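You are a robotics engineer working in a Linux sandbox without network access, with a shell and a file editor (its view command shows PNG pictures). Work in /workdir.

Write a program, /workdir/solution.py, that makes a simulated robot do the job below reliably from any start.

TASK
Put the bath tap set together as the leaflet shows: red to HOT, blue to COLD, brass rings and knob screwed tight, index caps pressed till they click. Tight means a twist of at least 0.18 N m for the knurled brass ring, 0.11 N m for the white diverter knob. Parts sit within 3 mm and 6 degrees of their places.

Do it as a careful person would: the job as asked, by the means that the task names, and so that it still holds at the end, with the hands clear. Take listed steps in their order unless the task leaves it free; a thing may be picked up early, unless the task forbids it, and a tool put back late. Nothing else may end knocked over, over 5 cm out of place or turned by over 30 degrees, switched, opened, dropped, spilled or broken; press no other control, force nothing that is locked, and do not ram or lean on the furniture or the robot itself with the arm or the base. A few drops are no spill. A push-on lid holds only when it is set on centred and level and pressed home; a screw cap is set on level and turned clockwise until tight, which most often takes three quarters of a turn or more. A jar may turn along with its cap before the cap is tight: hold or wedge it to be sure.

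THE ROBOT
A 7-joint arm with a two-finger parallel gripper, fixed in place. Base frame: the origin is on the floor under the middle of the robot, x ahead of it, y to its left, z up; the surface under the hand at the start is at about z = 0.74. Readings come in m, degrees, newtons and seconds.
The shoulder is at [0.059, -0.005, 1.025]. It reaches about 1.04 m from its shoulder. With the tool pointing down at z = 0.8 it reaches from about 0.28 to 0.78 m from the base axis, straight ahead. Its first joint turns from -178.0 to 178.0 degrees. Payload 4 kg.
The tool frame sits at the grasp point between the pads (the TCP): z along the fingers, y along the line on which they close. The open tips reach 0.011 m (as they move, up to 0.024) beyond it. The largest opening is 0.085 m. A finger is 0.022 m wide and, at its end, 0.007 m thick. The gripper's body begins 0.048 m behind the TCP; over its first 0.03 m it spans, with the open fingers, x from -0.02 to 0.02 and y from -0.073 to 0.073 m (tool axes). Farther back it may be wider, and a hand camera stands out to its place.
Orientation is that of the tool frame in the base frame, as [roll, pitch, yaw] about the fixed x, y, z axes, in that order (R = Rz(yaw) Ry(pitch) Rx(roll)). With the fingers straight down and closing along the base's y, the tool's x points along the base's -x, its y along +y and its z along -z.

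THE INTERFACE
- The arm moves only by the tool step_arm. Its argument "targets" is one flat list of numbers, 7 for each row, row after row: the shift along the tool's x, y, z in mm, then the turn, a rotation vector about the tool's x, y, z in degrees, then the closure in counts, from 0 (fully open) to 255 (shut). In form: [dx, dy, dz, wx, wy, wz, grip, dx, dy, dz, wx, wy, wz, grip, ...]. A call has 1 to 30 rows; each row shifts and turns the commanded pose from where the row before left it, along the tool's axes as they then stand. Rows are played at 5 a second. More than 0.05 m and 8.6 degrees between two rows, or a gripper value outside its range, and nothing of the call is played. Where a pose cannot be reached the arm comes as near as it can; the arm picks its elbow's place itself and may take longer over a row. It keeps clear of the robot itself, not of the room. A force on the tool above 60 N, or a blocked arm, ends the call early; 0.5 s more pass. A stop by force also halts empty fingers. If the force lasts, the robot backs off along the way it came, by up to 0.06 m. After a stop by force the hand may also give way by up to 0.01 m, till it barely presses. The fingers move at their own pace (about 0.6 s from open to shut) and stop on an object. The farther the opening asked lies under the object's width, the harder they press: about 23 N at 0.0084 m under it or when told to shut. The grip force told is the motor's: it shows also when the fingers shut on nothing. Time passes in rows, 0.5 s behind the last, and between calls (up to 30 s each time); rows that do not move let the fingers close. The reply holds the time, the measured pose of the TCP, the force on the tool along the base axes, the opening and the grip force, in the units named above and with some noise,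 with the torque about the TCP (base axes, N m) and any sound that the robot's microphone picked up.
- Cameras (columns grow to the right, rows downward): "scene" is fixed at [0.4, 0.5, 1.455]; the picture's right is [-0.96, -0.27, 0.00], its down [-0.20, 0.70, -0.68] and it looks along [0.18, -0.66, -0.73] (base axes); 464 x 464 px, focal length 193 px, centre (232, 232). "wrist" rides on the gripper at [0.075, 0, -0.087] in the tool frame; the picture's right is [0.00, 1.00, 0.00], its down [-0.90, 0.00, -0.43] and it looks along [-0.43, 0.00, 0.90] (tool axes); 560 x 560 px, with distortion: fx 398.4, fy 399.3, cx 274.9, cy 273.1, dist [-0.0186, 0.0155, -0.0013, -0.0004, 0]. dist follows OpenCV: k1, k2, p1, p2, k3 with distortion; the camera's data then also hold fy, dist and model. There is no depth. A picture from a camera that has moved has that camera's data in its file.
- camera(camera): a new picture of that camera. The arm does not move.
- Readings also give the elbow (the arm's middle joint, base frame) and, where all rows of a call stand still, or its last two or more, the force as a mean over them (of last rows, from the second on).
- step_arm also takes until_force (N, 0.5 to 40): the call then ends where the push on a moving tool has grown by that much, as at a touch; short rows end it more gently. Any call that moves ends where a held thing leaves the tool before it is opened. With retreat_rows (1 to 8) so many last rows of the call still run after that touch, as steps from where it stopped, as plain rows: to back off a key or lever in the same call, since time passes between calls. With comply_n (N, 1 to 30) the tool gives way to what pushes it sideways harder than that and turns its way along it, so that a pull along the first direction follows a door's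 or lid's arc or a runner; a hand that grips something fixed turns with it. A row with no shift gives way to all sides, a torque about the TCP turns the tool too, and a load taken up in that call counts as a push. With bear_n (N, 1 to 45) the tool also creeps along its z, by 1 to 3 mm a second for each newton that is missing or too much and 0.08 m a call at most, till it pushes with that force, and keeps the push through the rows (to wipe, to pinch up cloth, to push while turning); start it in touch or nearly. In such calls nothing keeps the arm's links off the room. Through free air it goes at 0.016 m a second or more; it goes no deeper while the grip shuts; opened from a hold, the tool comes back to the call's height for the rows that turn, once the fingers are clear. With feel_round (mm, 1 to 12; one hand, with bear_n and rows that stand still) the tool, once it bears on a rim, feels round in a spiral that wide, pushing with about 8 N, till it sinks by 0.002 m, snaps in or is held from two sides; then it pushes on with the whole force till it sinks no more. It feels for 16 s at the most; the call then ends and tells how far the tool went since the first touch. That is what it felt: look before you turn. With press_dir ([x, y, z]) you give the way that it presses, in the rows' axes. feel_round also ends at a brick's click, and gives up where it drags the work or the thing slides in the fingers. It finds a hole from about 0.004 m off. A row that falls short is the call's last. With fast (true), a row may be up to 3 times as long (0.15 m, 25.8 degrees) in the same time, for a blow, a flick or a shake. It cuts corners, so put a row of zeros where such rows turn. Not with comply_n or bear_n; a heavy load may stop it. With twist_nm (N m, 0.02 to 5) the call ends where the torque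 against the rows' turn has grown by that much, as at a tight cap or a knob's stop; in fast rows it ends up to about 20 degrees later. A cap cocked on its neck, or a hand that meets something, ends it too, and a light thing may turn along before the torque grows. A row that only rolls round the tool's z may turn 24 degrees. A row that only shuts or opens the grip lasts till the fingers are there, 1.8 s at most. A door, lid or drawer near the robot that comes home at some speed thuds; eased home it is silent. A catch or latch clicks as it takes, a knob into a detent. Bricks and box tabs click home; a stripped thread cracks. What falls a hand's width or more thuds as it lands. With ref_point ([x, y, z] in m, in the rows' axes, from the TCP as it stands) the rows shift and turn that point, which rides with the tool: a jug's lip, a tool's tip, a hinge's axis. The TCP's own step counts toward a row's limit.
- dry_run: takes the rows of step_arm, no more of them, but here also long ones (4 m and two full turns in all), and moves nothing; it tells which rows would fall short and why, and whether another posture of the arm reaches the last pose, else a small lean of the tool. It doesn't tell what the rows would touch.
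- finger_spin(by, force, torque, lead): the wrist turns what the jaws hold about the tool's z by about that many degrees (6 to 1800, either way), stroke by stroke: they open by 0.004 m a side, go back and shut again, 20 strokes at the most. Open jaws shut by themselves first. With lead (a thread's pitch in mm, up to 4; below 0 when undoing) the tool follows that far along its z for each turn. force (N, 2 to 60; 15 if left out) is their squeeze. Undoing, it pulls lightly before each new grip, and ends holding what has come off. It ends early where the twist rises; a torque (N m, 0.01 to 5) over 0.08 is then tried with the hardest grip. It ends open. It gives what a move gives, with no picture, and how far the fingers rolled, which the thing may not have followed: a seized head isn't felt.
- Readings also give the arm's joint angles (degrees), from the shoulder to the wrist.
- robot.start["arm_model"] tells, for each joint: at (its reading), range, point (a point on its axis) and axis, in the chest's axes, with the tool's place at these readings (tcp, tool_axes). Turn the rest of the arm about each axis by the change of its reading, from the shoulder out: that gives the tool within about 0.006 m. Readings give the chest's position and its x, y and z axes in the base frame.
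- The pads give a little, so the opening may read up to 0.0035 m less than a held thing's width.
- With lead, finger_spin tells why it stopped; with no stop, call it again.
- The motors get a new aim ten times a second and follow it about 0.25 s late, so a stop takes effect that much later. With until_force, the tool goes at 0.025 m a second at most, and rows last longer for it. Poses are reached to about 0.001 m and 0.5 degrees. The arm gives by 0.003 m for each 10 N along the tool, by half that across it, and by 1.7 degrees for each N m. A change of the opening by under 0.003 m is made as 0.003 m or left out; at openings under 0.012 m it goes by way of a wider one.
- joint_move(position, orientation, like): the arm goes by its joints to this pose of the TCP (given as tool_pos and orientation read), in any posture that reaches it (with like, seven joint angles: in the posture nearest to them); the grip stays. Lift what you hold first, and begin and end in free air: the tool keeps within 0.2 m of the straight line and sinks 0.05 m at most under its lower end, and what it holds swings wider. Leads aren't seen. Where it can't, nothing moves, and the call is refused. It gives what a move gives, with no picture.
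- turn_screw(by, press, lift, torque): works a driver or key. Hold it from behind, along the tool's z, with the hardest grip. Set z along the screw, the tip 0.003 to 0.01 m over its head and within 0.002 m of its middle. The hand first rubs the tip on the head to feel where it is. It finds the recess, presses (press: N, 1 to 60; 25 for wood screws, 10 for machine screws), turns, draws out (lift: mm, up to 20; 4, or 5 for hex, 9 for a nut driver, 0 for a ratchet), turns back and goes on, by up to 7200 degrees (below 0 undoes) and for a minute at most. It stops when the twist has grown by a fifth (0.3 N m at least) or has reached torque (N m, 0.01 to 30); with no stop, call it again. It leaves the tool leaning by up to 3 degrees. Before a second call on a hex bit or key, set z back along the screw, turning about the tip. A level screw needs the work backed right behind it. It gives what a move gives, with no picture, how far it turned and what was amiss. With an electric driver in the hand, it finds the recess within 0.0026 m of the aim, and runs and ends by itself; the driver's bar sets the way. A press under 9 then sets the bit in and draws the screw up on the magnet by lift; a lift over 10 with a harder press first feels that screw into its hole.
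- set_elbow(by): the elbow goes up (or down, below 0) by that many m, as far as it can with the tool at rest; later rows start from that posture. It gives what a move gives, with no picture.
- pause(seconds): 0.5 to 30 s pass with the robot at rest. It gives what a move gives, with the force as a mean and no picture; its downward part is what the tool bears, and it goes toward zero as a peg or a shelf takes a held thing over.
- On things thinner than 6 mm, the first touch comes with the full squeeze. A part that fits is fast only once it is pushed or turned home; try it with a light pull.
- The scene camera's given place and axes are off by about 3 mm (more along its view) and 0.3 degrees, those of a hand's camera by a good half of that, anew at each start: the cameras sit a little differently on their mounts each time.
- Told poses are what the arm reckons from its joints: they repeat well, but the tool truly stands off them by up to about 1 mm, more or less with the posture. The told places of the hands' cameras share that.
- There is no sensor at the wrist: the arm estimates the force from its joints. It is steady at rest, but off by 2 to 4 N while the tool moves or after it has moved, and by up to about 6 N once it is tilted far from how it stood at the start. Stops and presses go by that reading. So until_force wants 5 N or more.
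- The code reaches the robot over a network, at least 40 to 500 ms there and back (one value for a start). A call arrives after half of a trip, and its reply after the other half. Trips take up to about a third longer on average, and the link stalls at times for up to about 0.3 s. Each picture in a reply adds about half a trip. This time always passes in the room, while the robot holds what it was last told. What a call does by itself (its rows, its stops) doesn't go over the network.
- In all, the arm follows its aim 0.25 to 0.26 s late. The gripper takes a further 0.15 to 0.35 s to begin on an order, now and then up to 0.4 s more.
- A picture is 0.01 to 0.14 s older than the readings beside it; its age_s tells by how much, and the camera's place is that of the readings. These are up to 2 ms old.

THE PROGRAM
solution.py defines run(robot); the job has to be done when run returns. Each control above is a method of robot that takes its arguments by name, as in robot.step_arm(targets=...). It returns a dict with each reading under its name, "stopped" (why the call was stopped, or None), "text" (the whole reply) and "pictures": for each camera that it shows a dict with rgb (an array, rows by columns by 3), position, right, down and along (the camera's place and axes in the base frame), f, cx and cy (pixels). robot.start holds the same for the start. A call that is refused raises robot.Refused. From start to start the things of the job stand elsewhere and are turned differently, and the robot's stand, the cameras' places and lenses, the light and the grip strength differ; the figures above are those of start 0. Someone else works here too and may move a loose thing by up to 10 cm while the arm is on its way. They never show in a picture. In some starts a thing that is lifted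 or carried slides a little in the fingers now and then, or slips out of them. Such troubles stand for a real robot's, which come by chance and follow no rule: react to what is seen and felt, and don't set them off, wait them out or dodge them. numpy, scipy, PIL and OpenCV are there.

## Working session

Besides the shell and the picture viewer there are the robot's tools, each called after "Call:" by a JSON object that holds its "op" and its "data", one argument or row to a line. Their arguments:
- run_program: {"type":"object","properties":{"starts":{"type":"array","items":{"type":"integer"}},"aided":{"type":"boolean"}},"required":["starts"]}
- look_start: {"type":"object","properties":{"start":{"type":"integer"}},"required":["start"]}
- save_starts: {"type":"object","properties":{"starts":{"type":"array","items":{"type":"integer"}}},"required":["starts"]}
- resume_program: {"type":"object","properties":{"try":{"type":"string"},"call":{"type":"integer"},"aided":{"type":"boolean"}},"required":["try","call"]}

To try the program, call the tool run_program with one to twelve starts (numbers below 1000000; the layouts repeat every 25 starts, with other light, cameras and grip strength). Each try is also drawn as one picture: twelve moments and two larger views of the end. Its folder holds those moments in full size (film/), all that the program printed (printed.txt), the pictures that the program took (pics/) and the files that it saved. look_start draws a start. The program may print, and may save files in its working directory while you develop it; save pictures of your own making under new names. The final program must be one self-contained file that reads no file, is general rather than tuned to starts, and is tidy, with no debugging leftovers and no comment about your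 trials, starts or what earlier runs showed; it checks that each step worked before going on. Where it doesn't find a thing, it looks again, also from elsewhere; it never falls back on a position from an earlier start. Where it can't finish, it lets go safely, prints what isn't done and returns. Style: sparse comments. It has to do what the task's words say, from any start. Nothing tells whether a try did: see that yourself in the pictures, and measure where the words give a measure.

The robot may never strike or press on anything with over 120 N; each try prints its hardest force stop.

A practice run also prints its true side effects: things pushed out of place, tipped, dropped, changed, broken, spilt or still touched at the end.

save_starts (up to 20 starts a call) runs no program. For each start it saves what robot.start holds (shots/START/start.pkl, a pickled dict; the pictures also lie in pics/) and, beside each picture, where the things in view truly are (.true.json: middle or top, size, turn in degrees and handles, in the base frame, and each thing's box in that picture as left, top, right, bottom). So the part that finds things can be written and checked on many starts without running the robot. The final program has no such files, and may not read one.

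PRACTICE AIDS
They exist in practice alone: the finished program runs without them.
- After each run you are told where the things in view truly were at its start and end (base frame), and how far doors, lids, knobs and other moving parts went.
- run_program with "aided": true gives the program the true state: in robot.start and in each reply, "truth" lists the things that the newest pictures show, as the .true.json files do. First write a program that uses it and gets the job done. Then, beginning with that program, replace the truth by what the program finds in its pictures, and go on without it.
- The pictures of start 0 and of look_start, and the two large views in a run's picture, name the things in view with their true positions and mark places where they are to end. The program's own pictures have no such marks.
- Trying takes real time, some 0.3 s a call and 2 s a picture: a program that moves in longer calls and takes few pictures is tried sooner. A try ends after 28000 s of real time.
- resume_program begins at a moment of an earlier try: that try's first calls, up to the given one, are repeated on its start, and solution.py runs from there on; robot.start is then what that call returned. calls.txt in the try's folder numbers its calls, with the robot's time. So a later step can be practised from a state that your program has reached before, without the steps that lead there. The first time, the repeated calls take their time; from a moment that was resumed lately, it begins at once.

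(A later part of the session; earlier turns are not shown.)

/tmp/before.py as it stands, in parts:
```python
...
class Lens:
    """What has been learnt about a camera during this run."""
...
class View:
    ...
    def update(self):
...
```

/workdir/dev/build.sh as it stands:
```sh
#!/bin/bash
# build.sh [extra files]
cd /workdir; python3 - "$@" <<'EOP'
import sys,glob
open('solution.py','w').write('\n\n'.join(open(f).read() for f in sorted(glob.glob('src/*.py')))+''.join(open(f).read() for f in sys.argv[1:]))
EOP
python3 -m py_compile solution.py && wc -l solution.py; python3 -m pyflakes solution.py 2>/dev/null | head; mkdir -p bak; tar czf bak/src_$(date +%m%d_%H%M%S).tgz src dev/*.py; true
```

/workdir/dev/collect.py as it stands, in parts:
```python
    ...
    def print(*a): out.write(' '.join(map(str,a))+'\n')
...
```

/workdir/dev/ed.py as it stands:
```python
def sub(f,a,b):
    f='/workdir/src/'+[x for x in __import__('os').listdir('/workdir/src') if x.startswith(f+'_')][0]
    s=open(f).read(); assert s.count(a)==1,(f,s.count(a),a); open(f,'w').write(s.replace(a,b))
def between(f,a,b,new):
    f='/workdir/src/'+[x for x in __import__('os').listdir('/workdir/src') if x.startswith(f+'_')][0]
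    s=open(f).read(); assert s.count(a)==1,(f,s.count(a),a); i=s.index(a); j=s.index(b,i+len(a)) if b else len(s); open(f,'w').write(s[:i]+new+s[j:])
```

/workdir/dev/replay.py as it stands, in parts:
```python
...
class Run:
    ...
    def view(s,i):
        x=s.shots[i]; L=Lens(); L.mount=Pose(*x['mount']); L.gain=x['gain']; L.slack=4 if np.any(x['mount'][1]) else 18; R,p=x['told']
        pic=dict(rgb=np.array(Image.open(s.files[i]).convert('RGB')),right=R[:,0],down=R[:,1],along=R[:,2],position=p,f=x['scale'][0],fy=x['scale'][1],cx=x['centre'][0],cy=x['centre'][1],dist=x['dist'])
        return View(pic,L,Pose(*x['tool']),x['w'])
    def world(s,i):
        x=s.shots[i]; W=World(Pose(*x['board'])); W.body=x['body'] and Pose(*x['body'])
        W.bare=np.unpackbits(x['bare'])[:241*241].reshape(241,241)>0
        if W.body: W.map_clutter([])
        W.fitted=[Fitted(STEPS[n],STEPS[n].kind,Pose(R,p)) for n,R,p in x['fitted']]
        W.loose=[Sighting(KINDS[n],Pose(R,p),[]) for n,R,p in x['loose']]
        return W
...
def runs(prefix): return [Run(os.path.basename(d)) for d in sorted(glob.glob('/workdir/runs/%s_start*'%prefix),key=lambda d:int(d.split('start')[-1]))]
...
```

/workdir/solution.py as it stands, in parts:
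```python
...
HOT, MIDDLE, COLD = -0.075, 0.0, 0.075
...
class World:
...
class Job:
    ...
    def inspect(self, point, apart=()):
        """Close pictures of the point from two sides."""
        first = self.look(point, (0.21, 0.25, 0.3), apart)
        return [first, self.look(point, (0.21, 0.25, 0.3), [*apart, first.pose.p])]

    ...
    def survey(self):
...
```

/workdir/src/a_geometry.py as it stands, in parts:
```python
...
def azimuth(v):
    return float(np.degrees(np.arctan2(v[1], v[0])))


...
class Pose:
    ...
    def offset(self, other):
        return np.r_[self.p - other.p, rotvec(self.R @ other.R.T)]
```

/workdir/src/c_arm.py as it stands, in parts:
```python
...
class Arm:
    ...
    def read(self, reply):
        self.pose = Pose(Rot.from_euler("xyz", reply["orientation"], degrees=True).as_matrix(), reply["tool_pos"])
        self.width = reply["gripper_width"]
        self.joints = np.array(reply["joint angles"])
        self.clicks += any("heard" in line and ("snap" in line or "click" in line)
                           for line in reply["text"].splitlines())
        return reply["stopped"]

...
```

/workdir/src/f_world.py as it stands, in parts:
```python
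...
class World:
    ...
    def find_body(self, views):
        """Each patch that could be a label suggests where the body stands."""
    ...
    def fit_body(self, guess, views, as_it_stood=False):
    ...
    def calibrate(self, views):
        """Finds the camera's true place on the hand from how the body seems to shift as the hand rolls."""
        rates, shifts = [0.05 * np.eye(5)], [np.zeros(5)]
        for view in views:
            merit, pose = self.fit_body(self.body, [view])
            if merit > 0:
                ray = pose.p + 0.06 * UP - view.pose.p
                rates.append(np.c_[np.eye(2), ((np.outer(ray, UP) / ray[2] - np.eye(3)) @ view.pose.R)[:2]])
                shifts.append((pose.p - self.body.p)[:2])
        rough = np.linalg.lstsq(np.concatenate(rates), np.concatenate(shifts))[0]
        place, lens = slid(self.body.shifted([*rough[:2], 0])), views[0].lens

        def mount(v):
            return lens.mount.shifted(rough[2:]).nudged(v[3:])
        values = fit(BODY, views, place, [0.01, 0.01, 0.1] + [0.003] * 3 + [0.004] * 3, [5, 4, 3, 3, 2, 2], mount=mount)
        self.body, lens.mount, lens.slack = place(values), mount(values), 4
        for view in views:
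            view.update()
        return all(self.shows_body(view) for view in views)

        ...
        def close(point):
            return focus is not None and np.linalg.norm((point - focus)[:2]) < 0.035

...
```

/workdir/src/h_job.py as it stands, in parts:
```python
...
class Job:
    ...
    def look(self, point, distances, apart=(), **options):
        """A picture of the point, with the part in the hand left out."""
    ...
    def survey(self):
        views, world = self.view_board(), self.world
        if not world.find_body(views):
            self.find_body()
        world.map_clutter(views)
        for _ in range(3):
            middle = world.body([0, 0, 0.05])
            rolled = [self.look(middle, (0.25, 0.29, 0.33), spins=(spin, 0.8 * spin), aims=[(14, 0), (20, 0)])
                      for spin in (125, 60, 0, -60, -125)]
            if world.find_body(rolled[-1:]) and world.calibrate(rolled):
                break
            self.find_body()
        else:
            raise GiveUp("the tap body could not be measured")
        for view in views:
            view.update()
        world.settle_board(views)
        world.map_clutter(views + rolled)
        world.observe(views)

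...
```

View /workdir/v/see.png

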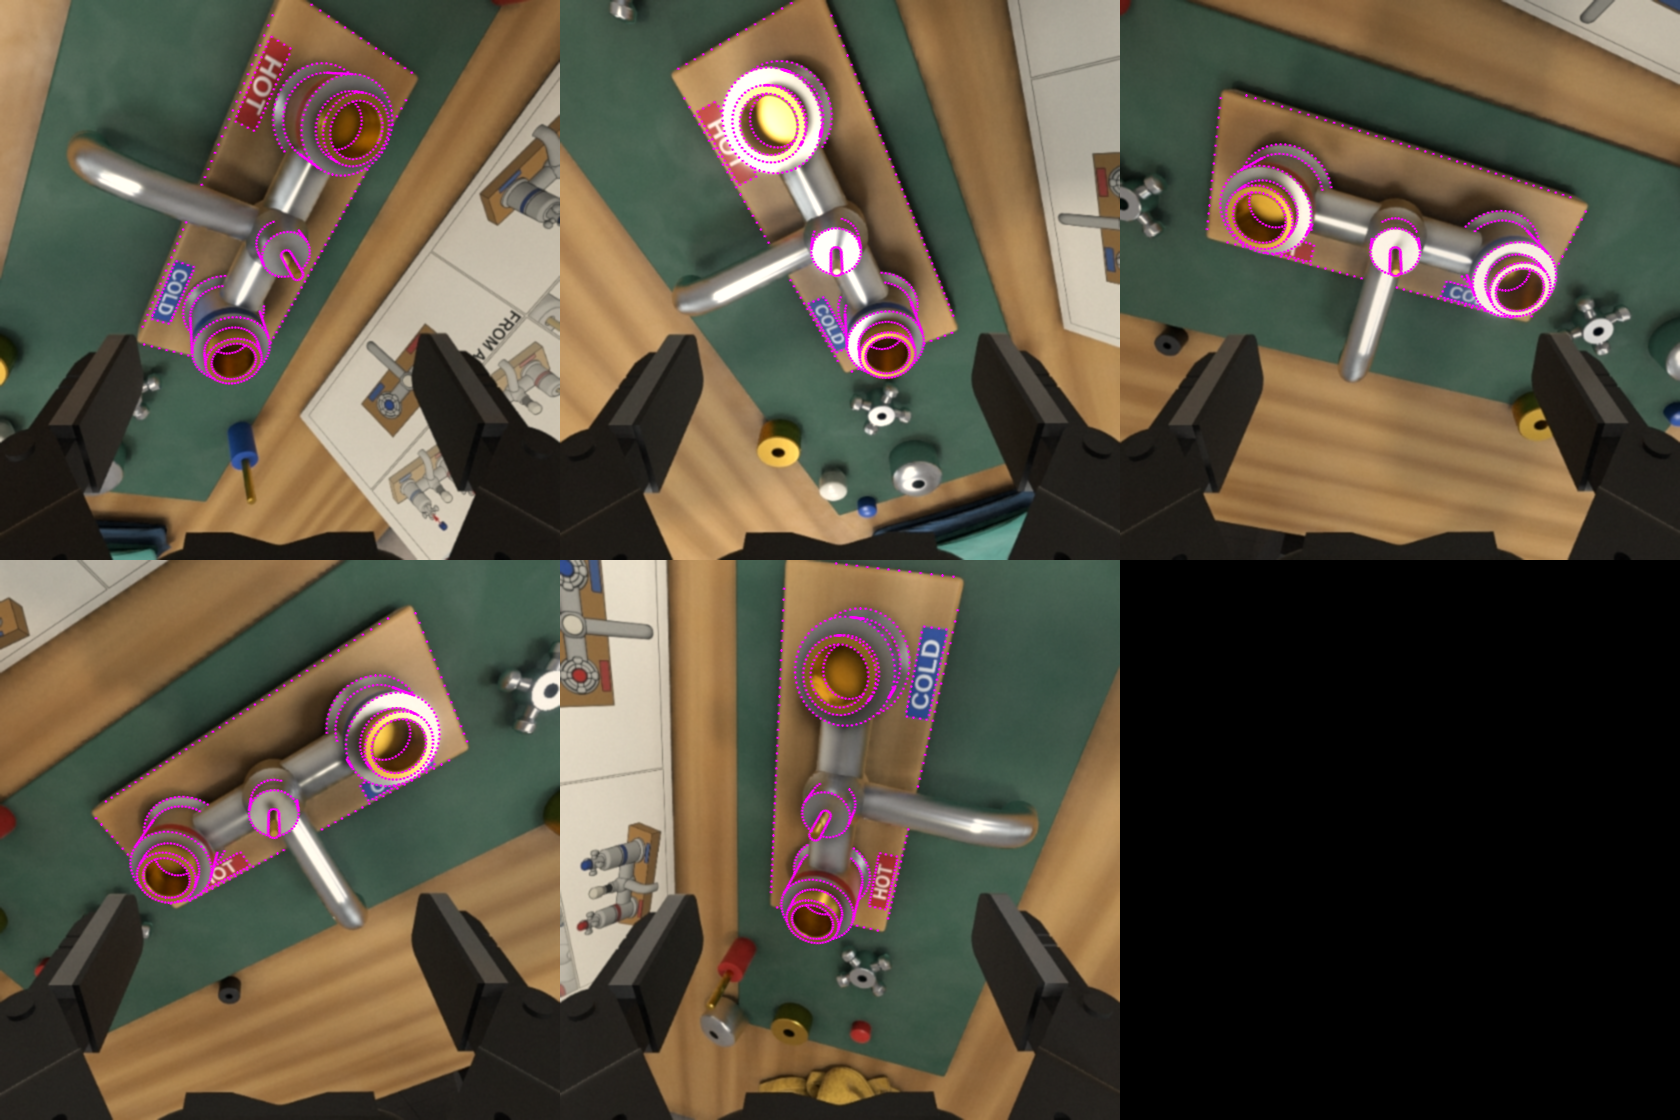

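```bash
cd /workdir && cp solution.py bak/solution_clean_024.py && sed -n 1,24p runs/024_start1008/calls.txt | tr '\n' ';'; cat > dev/calib_only.py <<'EOF'


def assemble(self):
    World.observe = lambda *a: None
    self.survey()
    b = self.world.body
    for x, z in ((0, 0.05), (HOT, 0.12), (0, 0.12), (COLD, 0.1)):
        self.inspect(b([x, 0, z]))
Job.assemble = assemble
EOF
dev/build.sh dev/trace.py dev/calib_only.py
```

```text
1 0.1 s camera;2 8.1 s joint_move;3 10.7 s step_arm;4 10.7 s camera;5 12.6 s step_arm;6 12.7 s camera;7 14.5 s step_arm;8 14.6 s camera;9 16.4 s step_arm;10 16.5 s camera;11 18.5 s step_arm;12 18.6 s camera;13 24.8 s step_arm;14 24.8 s camera;15 27.3 s step_arm;16 27.3 s camera;17 29.6 s step_arm;18 29.6 s camera;19 31.9 s step_arm;20 32.0 s camera;21 34.4 s step_arm;22 34.5 s camera;23 54.9 s step_arm;24 54.9 s camera;1949 solution.py
```

Call:
{"op": "run_program", "data": {
  "starts": [1008,1007,1005,1011,1009,1012,1013,1015,1018,1020,1021,1023],
  "aided": true
}}

```text
start 1008: the program ran to its end; ended at 58 s after 39 calls; force stops 0; side effects: none; picture: runs/025_start1008/film.png
truly, at the start (base frame, m): bath tap body middle [0.575, 0.292, 0.802], turned -78.0 degrees; red tap cartridge middle [0.652, 0.513, 0.788], turned 31.0 degrees; chrome shroud middle [0.65, 0.632, 0.761], turned 100.0 degrees; cross handle middle [0.538, 0.468, 0.762], turned -33.0 degrees; blue tap cartridge middle [0.735, 0.109, 0.788], turned -146.0 degrees; chrome shroud middle [0.63, 0.027, 0.765], turned -78.0 degrees; cross handle middle [0.612, 0.116, 0.762], turned -33.0 degrees; black diverter collar middle [0.42, 0.416, 0.748], turned 17.0 degrees; knurled brass ring middle [0.578, 0.586, 0.761], turned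 72.0 degrees; knurled brass ring middle [0.508, 0.092, 0.761], turned -165.0 degrees; blue index cap middle [0.57, -0.031, 0.756], turned -124.0 degrees; white diverter knob middle [0.545, 0.024, 0.762], turned -6.0 degrees; green work board middle [0.585, 0.294, 0.745], turned -78.0 degrees
truly, at the end (base frame, m): bath tap body middle [0.575, 0.292, 0.802], turned -78.0 degrees; red tap cartridge middle [0.652, 0.513, 0.788], turned 31.0 degrees; chrome shroud middle [0.65, 0.632, 0.761], turned 100.0 degrees; cross handle middle [0.538, 0.468, 0.762], turned -33.0 degrees; blue tap cartridge middle [0.735, 0.109, 0.788], turned -146.0 degrees; chrome shroud middle [0.63, 0.027, 0.765], turned -78.0 degrees; cross handle middle [0.612, 0.116, 0.762], turned -33.0 degrees; black diverter collar middle [0.42, 0.416, 0.748], turned 17.0 degrees; knurled brass ring middle [0.578, 0.586, 0.761], turned 72.0 degrees; knurled brass ring middle [0.508, 0.092, 0.761], turned -165.0 degrees; blue index cap middle [0.57, -0.031, 0.756], turned -124.0 degrees; white diverter knob middle [0.545, 0.024, 0.762], turned -6.0 degrees; green work board middle [0.585, 0.294, 0.745], turned -78.0 degrees; tap leaflet middle [0.85, 0.369, 0.873], turned -82.0 degrees

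start 1007: the program ran to its end; ended at 67 s after 39 calls; force stops 0; side effects: none; picture: runs/025_start1007/film.png
truly, at the start (base frame, m): bath tap body middle [0.624, 0.208, 0.802], turned -96.0 degrees; red tap cartridge middle [0.732, 0.401, 0.788], turned 49.0 degrees; chrome shroud middle [0.631, 0.524, 0.765], turned 60.0 degrees; cross handle middle [0.642, 0.387, 0.762], turned -51.0 degrees; blue tap cartridge middle [0.716, 0.04, 0.788], turned 24.0 degrees; chrome shroud middle [0.596, -0.061, 0.765], turned -96.0 degrees; cross handle middle [0.612, 0.014, 0.762], turned -89.0 degrees; black diverter collar middle [0.498, 0.159, 0.753], turned 76.0 degrees; knurled brass ring middle [0.795, 0.502, 0.757], turned -98.0 degrees; red index cap middle [0.528, 0.448, 0.751], turned -82.0 degrees; knurled brass ring middle [0.479, -0.06, 0.759], turned -85.0 degrees; blue index cap middle [0.742, -0.045, 0.75], turned 111.0 degrees; white diverter knob middle [0.44, 0.029, 0.752], turned -81.0 degrees; green work board middle [0.634, 0.207, 0.745], turned -96.0 degrees; folded pyjama top middle [0.582, -0.255, 0.771], turned -95.0 degrees; folded pyjama top middle [0.592, -0.252, 0.75], turned -97.0 degrees
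truly, at the end (base frame, m): bath tap body middle [0.624, 0.208, 0.802], turned -96.0 degrees; red tap cartridge middle [0.732, 0.401, 0.788], turned 49.0 degrees; chrome shroud middle [0.631, 0.524, 0.765], turned 60.0 degrees; cross handle middle [0.642, 0.387, 0.762], turned -51.0 degrees; blue tap cartridge middle [0.716, 0.04, 0.788], turned 24.0 degrees; chrome shroud middle [0.596, -0.061, 0.765], turned -96.0 degrees; cross handle middle [0.612, 0.014, 0.762], turned -89.0 degrees; black diverter collar middle [0.498, 0.159, 0.753], turned 76.0 degrees; knurled brass ring middle [0.795, 0.502, 0.757], turned -98.0 degrees; red index cap middle [0.528, 0.448, 0.751], turned -82.0 degrees; knurled brass ring middle [0.479, -0.06, 0.759], turned -85.0 degrees; white diverter knob middle [0.44, 0.029, 0.752], turned -81.0 degrees; green work board middle [0.634, 0.207, 0.745], turned -96.0 degrees; tap leaflet middle [0.911, 0.245, 0.873], turned -99.0 degrees

start 1005: the program ran to its end; ended at 56 s after 39 calls; force stops 0; side effects: none; picture: runs/025_start1005/film.png
truly, at the start (base frame, m): bath tap body middle [0.394, -0.504, 0.802], turned -124.0 degrees; red tap cartridge middle [0.594, -0.435, 0.788], turned -33.0 degrees; chrome shroud middle [0.477, -0.185, 0.763], turned 142.0 degrees; cross handle middle [0.518, -0.332, 0.762], turned 56.0 degrees; blue tap cartridge middle [0.355, -0.726, 0.788], turned 119.0 degrees; chrome shroud middle [0.233, -0.734, 0.765], turned -20.0 degrees; cross handle middle [0.292, -0.652, 0.762], turned -79.0 degrees; black diverter collar middle [0.337, -0.323, 0.748], turned 174.0 degrees; knurled brass ring middle [0.566, -0.27, 0.761], turned -80.0 degrees; red index cap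 middle [0.669, -0.33, 0.756], turned 117.0 degrees; knurled brass ring middle [0.35, -0.796, 0.761], turned -137.0 degrees; blue index cap middle [0.136, -0.693, 0.756], turned -151.0 degrees; white diverter knob middle [0.236, -0.602, 0.762], turned -124.0 degrees; yellow pyjama top middle [0.656, -0.122, 0.772], its own corners (two of the hem, then the upper outer ends) [[0.615, -0.19, 0.741], [0.648, -0.125, 0.741], [0.765, -0.137, 0.741], [0.561, -0.124, 0.741]], the middle of its top edge [0.721, -0.065, 0.745], 20% lying open
truly, at the end (base frame, m): bath tap body middle [0.394, -0.504, 0.802], turned -124.0 degrees; red tap cartridge middle [0.594, -0.435, 0.788], turned -33.0 degrees; chrome shroud middle [0.477, -0.185, 0.763], turned 142.0 degrees; cross handle middle [0.518, -0.332, 0.762], turned 56.0 degrees; blue tap cartridge middle [0.355, -0.726, 0.788], turned 119.0 degrees; chrome shroud middle [0.233, -0.734, 0.765], turned -20.0 degrees; cross handle middle [0.292, -0.652, 0.762], turned -79.0 degrees; black diverter collar middle [0.337, -0.323, 0.748], turned 174.0 degrees; knurled brass ring middle [0.566, -0.27, 0.761], turned -80.0 degrees; knurled brass ring middle [0.35, -0.796, 0.761], turned -137.0 degrees; blue index cap middle [0.136, -0.693, 0.756], turned -151.0 degrees; white diverter knob middle [0.236, -0.602, 0.762], turned -124.0 degrees; green work board middle [0.402, -0.509, 0.745], turned -124.0 degrees; tap leaflet middle [0.617, -0.646, 0.873], turned -128.0 degrees

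start 1011: the program ran to its end; ended at 55 s after 39 calls; force stops 0; side effects: none; picture: runs/025_start1011/film.png
truly, at the start (base frame, m): bath tap body middle [0.285, -0.524, 0.802], turned -150.0 degrees; red tap cartridge middle [0.5, -0.544, 0.788], turned 106.0 degrees; chrome shroud middle [0.611, -0.498, 0.762], turned -122.0 degrees; cross handle middle [0.475, -0.431, 0.762], turned -126.0 degrees; blue tap cartridge middle [0.183, -0.726, 0.788], turned -147.0 degrees; chrome shroud middle [0.039, -0.684, 0.765], turned -114.0 degrees; cross handle middle [0.137, -0.64, 0.762], turned -62.0 degrees; black diverter collar middle [0.323, -0.344, 0.748], turned -158.0 degrees; knurled brass ring middle [0.523, -0.293, 0.761], turned -28.0 degrees; red index cap middle [0.604, -0.396, 0.75], turned 121.0 degrees; knurled brass ring middle [0.097, -0.736, 0.761], turned 10.0 degrees; blue index cap middle [0.061, -0.597, 0.756], turned -56.0 degrees; white diverter knob middle [0.1, -0.545, 0.762], turned -150.0 degrees; green work board middle [0.29, -0.533, 0.745], turned -150.0 degrees
truly, at the end (base frame, m): bath tap body middle [0.285, -0.524, 0.802], turned -150.0 degrees; red tap cartridge middle [0.5, -0.544, 0.788], turned 106.0 degrees; chrome shroud middle [0.611, -0.498, 0.762], turned -122.0 degrees; cross handle middle [0.475, -0.431, 0.762], turned -126.0 degrees; blue tap cartridge middle [0.183, -0.726, 0.788], turned -147.0 degrees; cross handle middle [0.137, -0.64, 0.762], turned -62.0 degrees; black diverter collar middle [0.323, -0.344, 0.748], turned -158.0 degrees; knurled brass ring middle [0.523, -0.293, 0.761], turned -28.0 degrees; red index cap middle [0.604, -0.396, 0.75], turned 121.0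 degrees; blue index cap middle [0.061, -0.597, 0.756], turned -56.0 degrees; white diverter knob middle [0.1, -0.545, 0.762], turned -150.0 degrees; green work board middle [0.29, -0.533, 0.745], turned -150.0 degrees; tap leaflet middle [0.344, -0.814, 0.873], turned -156.0 degrees

start 1009: the program ran to its end; ended at 67 s after 39 calls; force stops 0; side effects: none; picture: runs/025_start1009/film.png
truly, at the start (base frame, m): bath tap body middle [0.557, 0.079, 0.802], turned -179.0 degrees; red tap cartridge middle [0.724, -0.042, 0.788], turned -138.0 degrees; chrome shroud middle [0.757, 0.348, 0.765], turned 153.0 degrees; cross handle middle [0.701, 0.269, 0.762], turned 135.0 degrees; blue tap cartridge middle [0.757, 0.055, 0.788], turned -67.0 degrees; chrome shroud middle [0.607, -0.218, 0.765], turned 129.0 degrees; cross handle middle [0.619, -0.122, 0.762], turned -58.0 degrees; black diverter collar middle [0.625, 0.236, 0.758], turned -103.0 degrees; knurled brass ring middle [0.834, 0.312, 0.761], turned 135.0 degrees; red index cap middle [0.631, 0.376, 0.756], turned -145.0 degrees; knurled brass ring middle [0.691, -0.194, 0.761], turned 73.0 degrees; blue index cap middle [0.535, -0.143, 0.756], turned -99.0 degrees; white diverter knob middle [0.522, -0.097, 0.762], turned -114.0 degrees
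truly, at the end (base frame, m): bath tap body middle [0.557, 0.079, 0.802], turned -179.0 degrees; red tap cartridge middle [0.724, -0.042, 0.788], turned -138.0 degrees; chrome shroud middle [0.757, 0.348, 0.765], turned 153.0 degrees; cross handle middle [0.701, 0.269, 0.762], turned 135.0 degrees; blue tap cartridge middle [0.757, 0.055, 0.788], turned -67.0 degrees; chrome shroud middle [0.607, -0.218, 0.765], turned 129.0 degrees; cross handle middle [0.619, -0.122, 0.762], turned -58.0 degrees; knurled brass ring middle [0.834, 0.312, 0.761], turned 135.0 degrees; knurled brass ring middle [0.691, -0.194, 0.761], turned 73.0 degrees; blue index cap middle [0.535, -0.143, 0.756], turned -99.0 degrees; white diverter knob middle [0.522, -0.097, 0.762], turned -114.0 degrees; green work board middle [0.67, 0.051, 0.745], turned -103.0 degrees

start 1012: the program ran to its end; ended at 59 s after 39 calls; force stops 0; side effects: none; picture: runs/025_start1012/film.png
truly, at the start (base frame, m): bath tap body middle [0.224, -0.546, 0.802], turned -171.0 degrees; red tap cartridge middle [0.437, -0.58, 0.788], turned -93.0 degrees; chrome shroud middle [0.506, -0.502, 0.765], turned 53.0 degrees; cross handle middle [0.402, -0.517, 0.762], turned -126.0 degrees; blue tap cartridge middle [0.219, -0.671, 0.788], turned 53.0 degrees; chrome shroud middle [-0.043, -0.589, 0.765], turned -171.0 degrees; cross handle middle [0.046, -0.575, 0.762], turned -126.0 degrees; black diverter collar middle [0.372, -0.398, 0.748], turned 139.0 degrees; knurled brass ring middle [0.498, -0.582, 0.761], turned -171.0 degrees; red index cap middle [0.521, -0.395, 0.756], turned 76.0 degrees; knurled brass ring middle [-0.016, -0.692, 0.761], turned 102.0 degrees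; white diverter knob middle [0.044, -0.499, 0.762], turned -171.0 degrees; yellow pyjama top middle [0.681, -0.472, 0.772], its own corners (two of the hem, then the upper outer ends) [[0.604, -0.489, 0.741], [0.673, -0.469, 0.741], [0.746, -0.561, 0.741], [0.615, -0.405, 0.741]], the middle of its top edge [0.767, -0.48, 0.745], 20% lying open
truly, at the end (base frame, m): bath tap body middle [0.224, -0.546, 0.802], turned -171.0 degrees; red tap cartridge middle [0.437, -0.58, 0.788], turned -93.0 degrees; cross handle middle [0.402, -0.517, 0.762], turned -126.0 degrees; blue tap cartridge middle [0.219, -0.671, 0.788], turned 53.0 degrees; chrome shroud middle [-0.043, -0.589, 0.765], turned -171.0 degrees; cross handle middle [0.046, -0.575, 0.762], turned -126.0 degrees; black diverter collar middle [0.372, -0.398, 0.748], turned 139.0 degrees; knurled brass ring middle [-0.016, -0.692, 0.761], turned 102.0 degrees; white diverter knob middle [0.044, -0.499, 0.762], turned -171.0 degrees; green work board middle [0.226, -0.556, 0.745], turned -171.0 degrees; tap leaflet middle [0.175, -0.812, 0.873], turned -171.0 degrees

start 1013: the program ran to its end; ended at 68 s after 39 calls; force stops 0; side effects: none; picture: runs/025_start1013/film.png
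truly, at the start (base frame, m): bath tap body middle [0.568, 0.192, 0.802], turned 0.0 degrees; red tap cartridge middle [0.657, 0.397, 0.788], turned 24.0 degrees; chrome shroud middle [0.535, 0.511, 0.765], turned 18.0 degrees; cross handle middle [0.58, 0.415, 0.762], turned 42.0 degrees; blue tap cartridge middle [0.716, 0.021, 0.788], turned -177.0 degrees; chrome shroud middle [0.604, -0.064, 0.765], turned -82.0 degrees; cross handle middle [0.591, 0.025, 0.762], turned -37.0 degrees; black diverter collar middle [0.405, 0.308, 0.748], turned 41.0 degrees; knurled brass ring middle [0.651, 0.539, 0.757], turned -80.0 degrees; knurled brass ring middle [0.682, -0.077, 0.761], turned 36.0 degrees; white diverter knob middle [0.51, 0.007, 0.762], turned -121.0 degrees; green work board middle [0.575, 0.204, 0.745], turned -82.0 degrees; tap leaflet middle [0.846, 0.27, 0.873], turned -86.0 degrees
truly, at the end (base frame, m): bath tap body middle [0.568, 0.192, 0.802], turned 0.0 degrees; red tap cartridge middle [0.657, 0.397, 0.788], turned 24.0 degrees; chrome shroud middle [0.535, 0.511, 0.765], turned 18.0 degrees; cross handle middle [0.58, 0.415, 0.762], turned 42.0 degrees; blue tap cartridge middle [0.716, 0.021, 0.788], turned -177.0 degrees; chrome shroud middle [0.604, -0.064, 0.765], turned -82.0 degrees; cross handle middle [0.591, 0.025, 0.762], turned -37.0 degrees; black diverter collar middle [0.405, 0.308, 0.748], turned 41.0 degrees; knurled brass ring middle [0.651, 0.539, 0.757], turned -80.0 degrees; red index cap middle [0.461, 0.531, 0.75], turned -172.0 degrees; knurled brass ring middle [0.682, -0.077, 0.761], turned 36.0 degrees; white diverter knob middle [0.51, 0.007, 0.762], turned -121.0 degrees; green work board middle [0.575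, 0.204, 0.745], turned -82.0 degrees; tap leaflet middle [0.846, 0.27, 0.873], turned -86.0 degrees; yellow pyjama top middle [0.5, 0.662, 0.772], its own corners (two of the hem, then the upper outer ends) [[0.516, 0.584, 0.741], [0.497, 0.654, 0.741], [0.591, 0.724, 0.741], [0.432, 0.596, 0.741]], the middle of its top edge [0.511, 0.748, 0.745], 20% lying open

start 1015: the program ran to its end; ended at 71 s after 39 calls; force stops 0; side effects: none; picture: runs/025_start1015/film.png
truly, at the start (base frame, m): bath tap body middle [0.634, -0.046, 0.802], turned -85.0 degrees; red tap cartridge middle [0.721, 0.161, 0.788], turned -21.0 degrees; chrome shroud middle [0.48, 0.228, 0.761], turned -171.0 degrees; cross handle middle [0.618, 0.133, 0.762], turned -40.0 degrees; blue tap cartridge middle [0.753, -0.242, 0.788], turned 73.0 degrees; chrome shroud middle [0.659, -0.315, 0.765], turned -85.0 degrees; cross handle middle [0.651, -0.225, 0.762], turned -40.0 degrees; black diverter collar middle [0.489, 0.049, 0.748], turned -122.0 degrees; knurled brass ring middle [0.622, 0.231, 0.761], turned -90.0 degrees; red index cap middle [0.669, 0.272, 0.756], turned 176.0 degrees; knurled brass ring middle [0.738, -0.302, 0.761], turned -85.0 degrees; blue index cap middle [0.575, -0.256, 0.756], turned -65.0 degrees; white diverter knob middle [0.558, -0.358, 0.762], turned -41.0 degrees
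truly, at the end (base frame, m): bath tap body middle [0.634, -0.046, 0.802], turned -85.0 degrees; red tap cartridge middle [0.721, 0.161, 0.788], turned -21.0 degrees; chrome shroud middle [0.48, 0.228, 0.761], turned -171.0 degrees; cross handle middle [0.618, 0.133, 0.762], turned -40.0 degrees; blue tap cartridge middle [0.753, -0.242, 0.788], turned 73.0 degrees; chrome shroud middle [0.659, -0.315, 0.765], turned -85.0 degrees; cross handle middle [0.651, -0.225, 0.762], turned -40.0 degrees; black diverter collar middle [0.489, 0.049, 0.748], turned -122.0 degrees; knurled brass ring middle [0.622, 0.231, 0.761], turned -90.0 degrees; knurled brass ring middle [0.738, -0.302, 0.761], turned -85.0 degrees; blue index cap middle [0.575, -0.256, 0.756], turned -65.0 degrees; white diverter knob middle [0.558, -0.358, 0.762], turned -41.0 degrees; green work board middle [0.644, -0.045, 0.745], turned -85.0 degrees; tap leaflet middle [0.908, -0.103, 0.873], turned -88.0 degrees

start 1018: the program ran to its end; ended at 60 s after 39 calls; force stops 0; side effects: none; picture: runs/025_start1018/film.png
truly, at the start (base frame, m): bath tap body middle [0.627, 0.099, 0.802], turned -98.0 degrees; red tap cartridge middle [0.728, 0.251, 0.788], turned 67.0 degrees; chrome shroud middle [0.582, 0.4, 0.765], turned -86.0 degrees; cross handle middle [0.653, 0.277, 0.762], turned -53.0 degrees; blue tap cartridge middle [0.7, -0.077, 0.788], turned 10.0 degrees; chrome shroud middle [0.663, -0.189, 0.765], turned 75.0 degrees; cross handle middle [0.6, -0.079, 0.762], turned -53.0 degrees; black diverter collar middle [0.513, 0.154, 0.753], turned 59.0 degrees; knurled brass ring middle [0.787, 0.351, 0.761], turned -46.0 degrees; red index cap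 middle [0.718, 0.445, 0.746], turned 40.0 degrees; knurled brass ring middle [0.482, -0.061, 0.758], turned 26.0 degrees; blue index cap middle [0.722, -0.198, 0.752], turned 148.0 degrees; white diverter knob middle [0.457, -0.161, 0.754], turned -99.0 degrees; folded pyjama top middle [0.563, -0.361, 0.771], turned -97.0 degrees; folded pyjama top middle [0.574, -0.358, 0.75], turned -100.0 degrees
truly, at the end (base frame, m): bath tap body middle [0.627, 0.099, 0.802], turned -98.0 degrees; red tap cartridge middle [0.728, 0.251, 0.788], turned 67.0 degrees; chrome shroud middle [0.582, 0.4, 0.765], turned -86.0 degrees; cross handle middle [0.653, 0.277, 0.762], turned -53.0 degrees; blue tap cartridge middle [0.7, -0.077, 0.788], turned 10.0 degrees; chrome shroud middle [0.663, -0.189, 0.765], turned 75.0 degrees; cross handle middle [0.6, -0.079, 0.762], turned -53.0 degrees; black diverter collar middle [0.513, 0.154, 0.753], turned 59.0 degrees; knurled brass ring middle [0.787, 0.351, 0.761], turned -46.0 degrees; red index cap middle [0.718, 0.445, 0.746], turned 40.0 degrees; knurled brass ring middle [0.482, -0.061, 0.758], turned 26.0 degrees; white diverter knob middle [0.457, -0.161, 0.754], turned -99.0 degrees; green work board middle [0.637, 0.098, 0.745], turned -98.0 degrees; tap leaflet middle [0.875, 0.068, 0.873], turned -101.0 degrees

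start 1020: the program ran to its end; ended at 61 s after 39 calls; force stops 0; side effects: none; picture: runs/025_start1020/film.png
truly, at the start (base frame, m): bath tap body middle [0.484, 0.08, 0.8], turned 11.0 degrees; red tap cartridge middle [0.712, 0.228, 0.788], turned 163.0 degrees; chrome shroud middle [0.593, 0.41, 0.765], turned -95.0 degrees; cross handle middle [0.607, 0.313, 0.762], turned -177.0 degrees; blue tap cartridge middle [0.76, 0.075, 0.788], turned -26.0 degrees; chrome shroud middle [0.679, -0.174, 0.765], turned -80.0 degrees; cross handle middle [0.664, -0.085, 0.762], turned -35.0 degrees; black diverter collar middle [0.613, -0.023, 0.758], turned -89.0 degrees; knurled brass ring middle [0.716, 0.435, 0.756], turned 127.0 degrees; red index cap middle [0.648, 0.434, 0.751], turned -13.0 degrees; knurled brass ring middle [0.776, -0.12, 0.761], turned -143.0 degrees; white diverter knob middle [0.6, -0.15, 0.762], turned 99.0 degrees; yellow pyjama top middle [0.558, 0.554, 0.772], its own corners (two of the hem, then the upper outer ends) [[0.576, 0.477, 0.741], [0.555, 0.546, 0.741], [0.646, 0.619, 0.741], [0.491, 0.487, 0.741]], the middle of its top edge [0.565, 0.64, 0.745], 20% lying open
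truly, at the end (base frame, m): bath tap body middle [0.484, 0.08, 0.8], turned 11.0 degrees; red tap cartridge middle [0.712, 0.228, 0.788], turned 163.0 degrees; chrome shroud middle [0.593, 0.41, 0.765], turned -95.0 degrees; cross handle middle [0.607, 0.313, 0.762], turned -177.0 degrees; blue tap cartridge middle [0.76, 0.075, 0.788], turned -26.0 degrees; black diverter collar middle [0.613, -0.023, 0.758], turned -89.0 degrees; knurled brass ring middle [0.716, 0.435, 0.756], turned 127.0 degrees; red index cap middle [0.648, 0.434, 0.751], turned -13.0 degrees; knurled brass ring middle [0.776, -0.12, 0.761], turned -143.0 degrees; white diverter knob middle [0.6, -0.15, 0.762], turned 99.0 degrees; green work board middle [0.644, 0.094, 0.745], turned -80.0 degrees; tap leaflet middle [0.9, 0.128, 0.873], turned -78.0 degrees; yellow pyjama top middle [0.558, 0.554, 0.772], its own corners (two of the hem, then the upper outer ends) [[0.576, 0.477, 0.741], [0.555, 0.546, 0.741], [0.646, 0.619, 0.741], [0.491, 0.487, 0.741]], the middle of its top edge [0.565, 0.64, 0.745], 20% lying open

start 1021: the program ran to its end; ended at 57 s after 39 calls; force stops 0; side effects: none; picture: runs/025_start1021/film.png
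truly, at the start (base frame, m): bath tap body middle [0.612, 0.056, 0.802], turned -11.0 degrees; red tap cartridge middle [0.748, 0.24, 0.788], turned -94.0 degrees; chrome shroud middle [0.656, 0.331, 0.765], turned -92.0 degrees; cross handle middle [0.668, 0.246, 0.762], turned -49.0 degrees; blue tap cartridge middle [0.748, -0.164, 0.788], turned 114.0 degrees; chrome shroud middle [0.742, -0.238, 0.765], turned 101.0 degrees; cross handle middle [0.643, -0.15, 0.762], turned 126.0 degrees; black diverter collar middle [0.59, 0.222, 0.758], turned -100.0 degrees; knurled brass ring middle [0.814, 0.347, 0.759], turned -81.0 degrees; red index cap middle [0.557, 0.346, 0.752], turned 91.0 degrees; knurled brass ring middle [0.554, -0.239, 0.761], turned -9.0 degrees; blue index cap middle [0.613, -0.226, 0.756], turned 92.0 degrees; white diverter knob middle [0.567, -0.097, 0.762], turned -94.0 degrees
truly, at the end (base frame, m): bath tap body middle [0.612, 0.056, 0.802], turned -11.0 degrees; red tap cartridge middle [0.748, 0.24, 0.788], turned -94.0 degrees; chrome shroud middle [0.656, 0.331, 0.765], turned -92.0 degrees; cross handle middle [0.668, 0.246, 0.762], turned -49.0 degrees; blue tap cartridge middle [0.748, -0.164, 0.788], turned 114.0 degrees; chrome shroud middle [0.742, -0.238, 0.765], turned 101.0 degrees; cross handle middle [0.643, -0.15, 0.762], turned 126.0 degrees; black diverter collar middle [0.59, 0.222, 0.758], turned -100.0 degrees; knurled brass ring middle [0.814, 0.347, 0.759], turned -81.0 degrees; red index cap middle [0.557, 0.346, 0.752], turned 91.0 degrees; knurled brass ring middle [0.554, -0.239, 0.761], turned -9.0 degrees; blue index cap middle [0.613, -0.226, 0.756], turned 92.0 degrees; white diverter knob middle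 [0.567, -0.097, 0.762], turned -94.0 degrees; green work board middle [0.665, 0.066, 0.745], turned -94.0 degrees; tap leaflet middle [0.949, 0.066, 0.873], turned -94.0 degrees; yellow pyjama top middle [0.691, 0.528, 0.772], its own corners (two of the hem, then the upper outer ends) [[0.689, 0.449, 0.741], [0.686, 0.522, 0.741], [0.793, 0.57, 0.741], [0.61, 0.48, 0.741]], the middle of its top edge [0.72, 0.61, 0.745], 20% lying open

start 1023: the program ran to its end; ended at 69 s after 39 calls; force stops 0; side effects: none; picture: runs/025_start1023/film.png
truly, at the start (base frame, m): bath tap body middle [0.558, -0.357, 0.802], turned -105.0 degrees; red tap cartridge middle [0.705, -0.197, 0.788], turned -52.0 degrees; chrome shroud middle [0.779, -0.094, 0.761], turned -100.0 degrees; cross handle middle [0.61, -0.174, 0.762], turned 111.0 degrees; blue tap cartridge middle [0.639, -0.529, 0.788], turned 143.0 degrees; chrome shroud middle [0.489, -0.618, 0.765], turned -105.0 degrees; cross handle middle [0.512, -0.531, 0.762], turned -60.0 degrees; black diverter collar middle [0.475, -0.166, 0.748], turned 39.0 degrees; knurled brass ring middle [0.606, -0.057, 0.761], turned 65.0 degrees; red index cap middle [0.558, -0.023, 0.756], turned 171.0 degrees; knurled brass ring middle [0.593, -0.633, 0.761], turned -124.0 degrees; blue index cap middle [0.435, -0.623, 0.756], turned 62.0 degrees; white diverter knob middle [0.35, -0.582, 0.754], turned 90.0 degrees; green work board middle [0.567, -0.36, 0.745], turned -105.0 degrees
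truly, at the end (base frame, m): bath tap body middle [0.558, -0.357, 0.802], turned -105.0 degrees; red tap cartridge middle [0.705, -0.197, 0.788], turned -52.0 degrees; chrome shroud middle [0.779, -0.094, 0.761], turned -100.0 degrees; cross handle middle [0.61, -0.174, 0.762], turned 111.0 degrees; blue tap cartridge middle [0.639, -0.529, 0.788], turned 143.0 degrees; chrome shroud middle [0.489, -0.618, 0.765], turned -105.0 degrees; cross handle middle [0.512, -0.531, 0.762], turned -60.0 degrees; black diverter collar middle [0.475, -0.166, 0.748], turned 39.0 degrees; knurled brass ring middle [0.606, -0.057, 0.761], turned 65.0 degrees; knurled brass ring middle [0.593, -0.633, 0.761], turned -124.0 degrees; blue index cap middle [0.435, -0.623, 0.756], turned 62.0 degrees; white diverter knob middle [0.35, -0.582, 0.754], turned 90.0 degrees; green work board middle [0.567, -0.36, 0.745], turned -105.0 degrees; tap leaflet middle [0.812, -0.502, 0.873], turned -111.0 degrees
```

```bash
cd /workdir && dev/build.sh >/dev/null; cat > dev/t_cal.py <<'EOF'
"""t_cal.py half: compares calibrations on run 025; held-out views 12..17"""
exec(open('/workdir/dev/replay.py').read())
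for r in runs('025')[int(sys.argv[1])::2]:
    out=[]
    for tag,use in (('roll',range(5,10)),('+side',range(5,12))):
        L=Lens(); L.gain=r.shots[-1]['gain']; vs=[r.view(i) for i in range(18)]
        for v in vs: v.lens=L; v.update()
        W=r.world(9); W.find_body([vs[9]]); ok=W.calibrate([vs[i] for i in use])
        for v in vs: v.update()
        ps=np.array([W.fit_body(W.body,[v],True)[1].p for v in vs[12:]]); d=np.linalg.norm(ps[::2]-ps[1::2],axis=1)*1000
        out.append('%s %d %s yaw %6.1f pair %.1f off %.1f'%(tag,ok,L.mount.offset(Pose())[3:]*57,azimuth(W.body.R[:,0]),d.mean(),1000*np.linalg.norm(ps-W.body.p,axis=1).mean()))
    print(r.dir[-4:],' | '.join(out))
EOF
(OMP_NUM_THREADS=1 python3 dev/t_cal.py 0 > /tmp/a.txt & OMP_NUM_THREADS=1 python3 dev/t_cal.py 1 > /tmp/b.txt; wait); cat /tmp/a.txt /tmp/b.txt | sort
```

```text
1005 roll 1 [ 0.1  0.3 -0.2] yaw -124.1 pair 0.6 off 0.4 | +side 1 [ 0.1  0.2 -0.0] yaw -124.3 pair 0.4 off 0.2
1007 roll 1 [ 0.0 -0.5  0.6] yaw  -96.3 pair 0.8 off 0.7 | +side 1 [-0.1 -0.3  0.3] yaw  -95.9 pair 0.2 off 0.2
1008 roll 1 [ 0.0  0.6 -0.6] yaw  -77.4 pair 1.9 off 1.1 | +side 1 [-0.0  0.3  0.2] yaw  -78.2 pair 0.3 off 0.3
1009 roll 1 [ 0.1 -0.1  0.2] yaw -179.0 pair 0.3 off 0.2 | +side 1 [ 0.1 -0.1  0.2] yaw -179.1 pair 0.3 off 0.2
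1011 roll 1 [-0.1  0.1 -0.1] yaw -149.6 pair 0.3 off 0.2 | +side 1 [-0.1  0.2 -0.1] yaw -149.6 pair 0.2 off 0.2
1012 roll 1 [0.0 0.1 0.1] yaw -170.7 pair 0.4 off 0.3 | +side 1 [-0.0  0.1  0.1] yaw -170.7 pair 0.4 off 0.2
1013 roll 1 [ 0.1  0.0 -0.1] yaw    0.4 pair 0.3 off 0.2 | +side 1 [ 0.0  0.1 -0.0] yaw    0.4 pair 0.4 off 0.2
1015 roll 1 [-0.1  0.0  0.0] yaw  -84.7 pair 0.3 off 0.2 | +side 1 [-0.2  0.0 -0.0] yaw  -84.6 pair 0.3 off 0.2
1018 roll 1 [-0.0 -0.2  0.2] yaw  -98.7 pair 0.4 off 0.3 | +side 1 [-0.2 -0.1 -0.0] yaw  -98.5 pair 0.3 off 0.2
1020 roll 1 [ 0.2 -0.1  0.3] yaw   11.3 pair 0.3 off 0.3 | +side 1 [ 0.3 -0.1  0.3] yaw   11.4 pair 0.3 off 0.3
1021 roll 1 [ 0.0  0.1 -0.2] yaw  -10.9 pair 0.6 off 0.4 | +side 1 [-0.1  0.1 -0.0] yaw  -11.1 pair 0.3 off 0.2
1023 roll 1 [ 0.2 -0.0  0.0] yaw -104.6 pair 0.4 off 0.4 | +side 1 [ 0.1 -0.0  0.1] yaw -104.7 pair 0.4 off 0.3
```

```bash
cd /workdir && python3 - <<'EOF'
exec(open('dev/ed.py').read())
sub('h','''            rolled = [self.look(middle, (0.25, 0.29, 0.33), spins=(spin, 0.8 * spin), aims=[(14, 0), (20, 0)])
                      for spin in (125, 60, 0, -60, -125)]
            if world.find_body(rolled[-1:]) and world.calibrate(rolled):
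''','''            close = self.inspect(middle)
            close += [self.look(middle, (0.25, 0.29, 0.33), spins=(spin, 0.8 * spin), aims=[(14, 0), (20, 0)])
                      for spin in (125, 60, 0, -60, -125)]
            if world.find_body(close[-1:]) and world.calibrate(close):
''')
sub('h','views + rolled','views + close')
sub('f','from how the body seems to shift as the hand rolls.','from how the body seems to shift as the hand rolls and moves.')
EOF
awk 'length>120{print FILENAME": "FNR}' src/*.py; dev/build.sh dev/trace.py
```

```text
1941 solution.py
```

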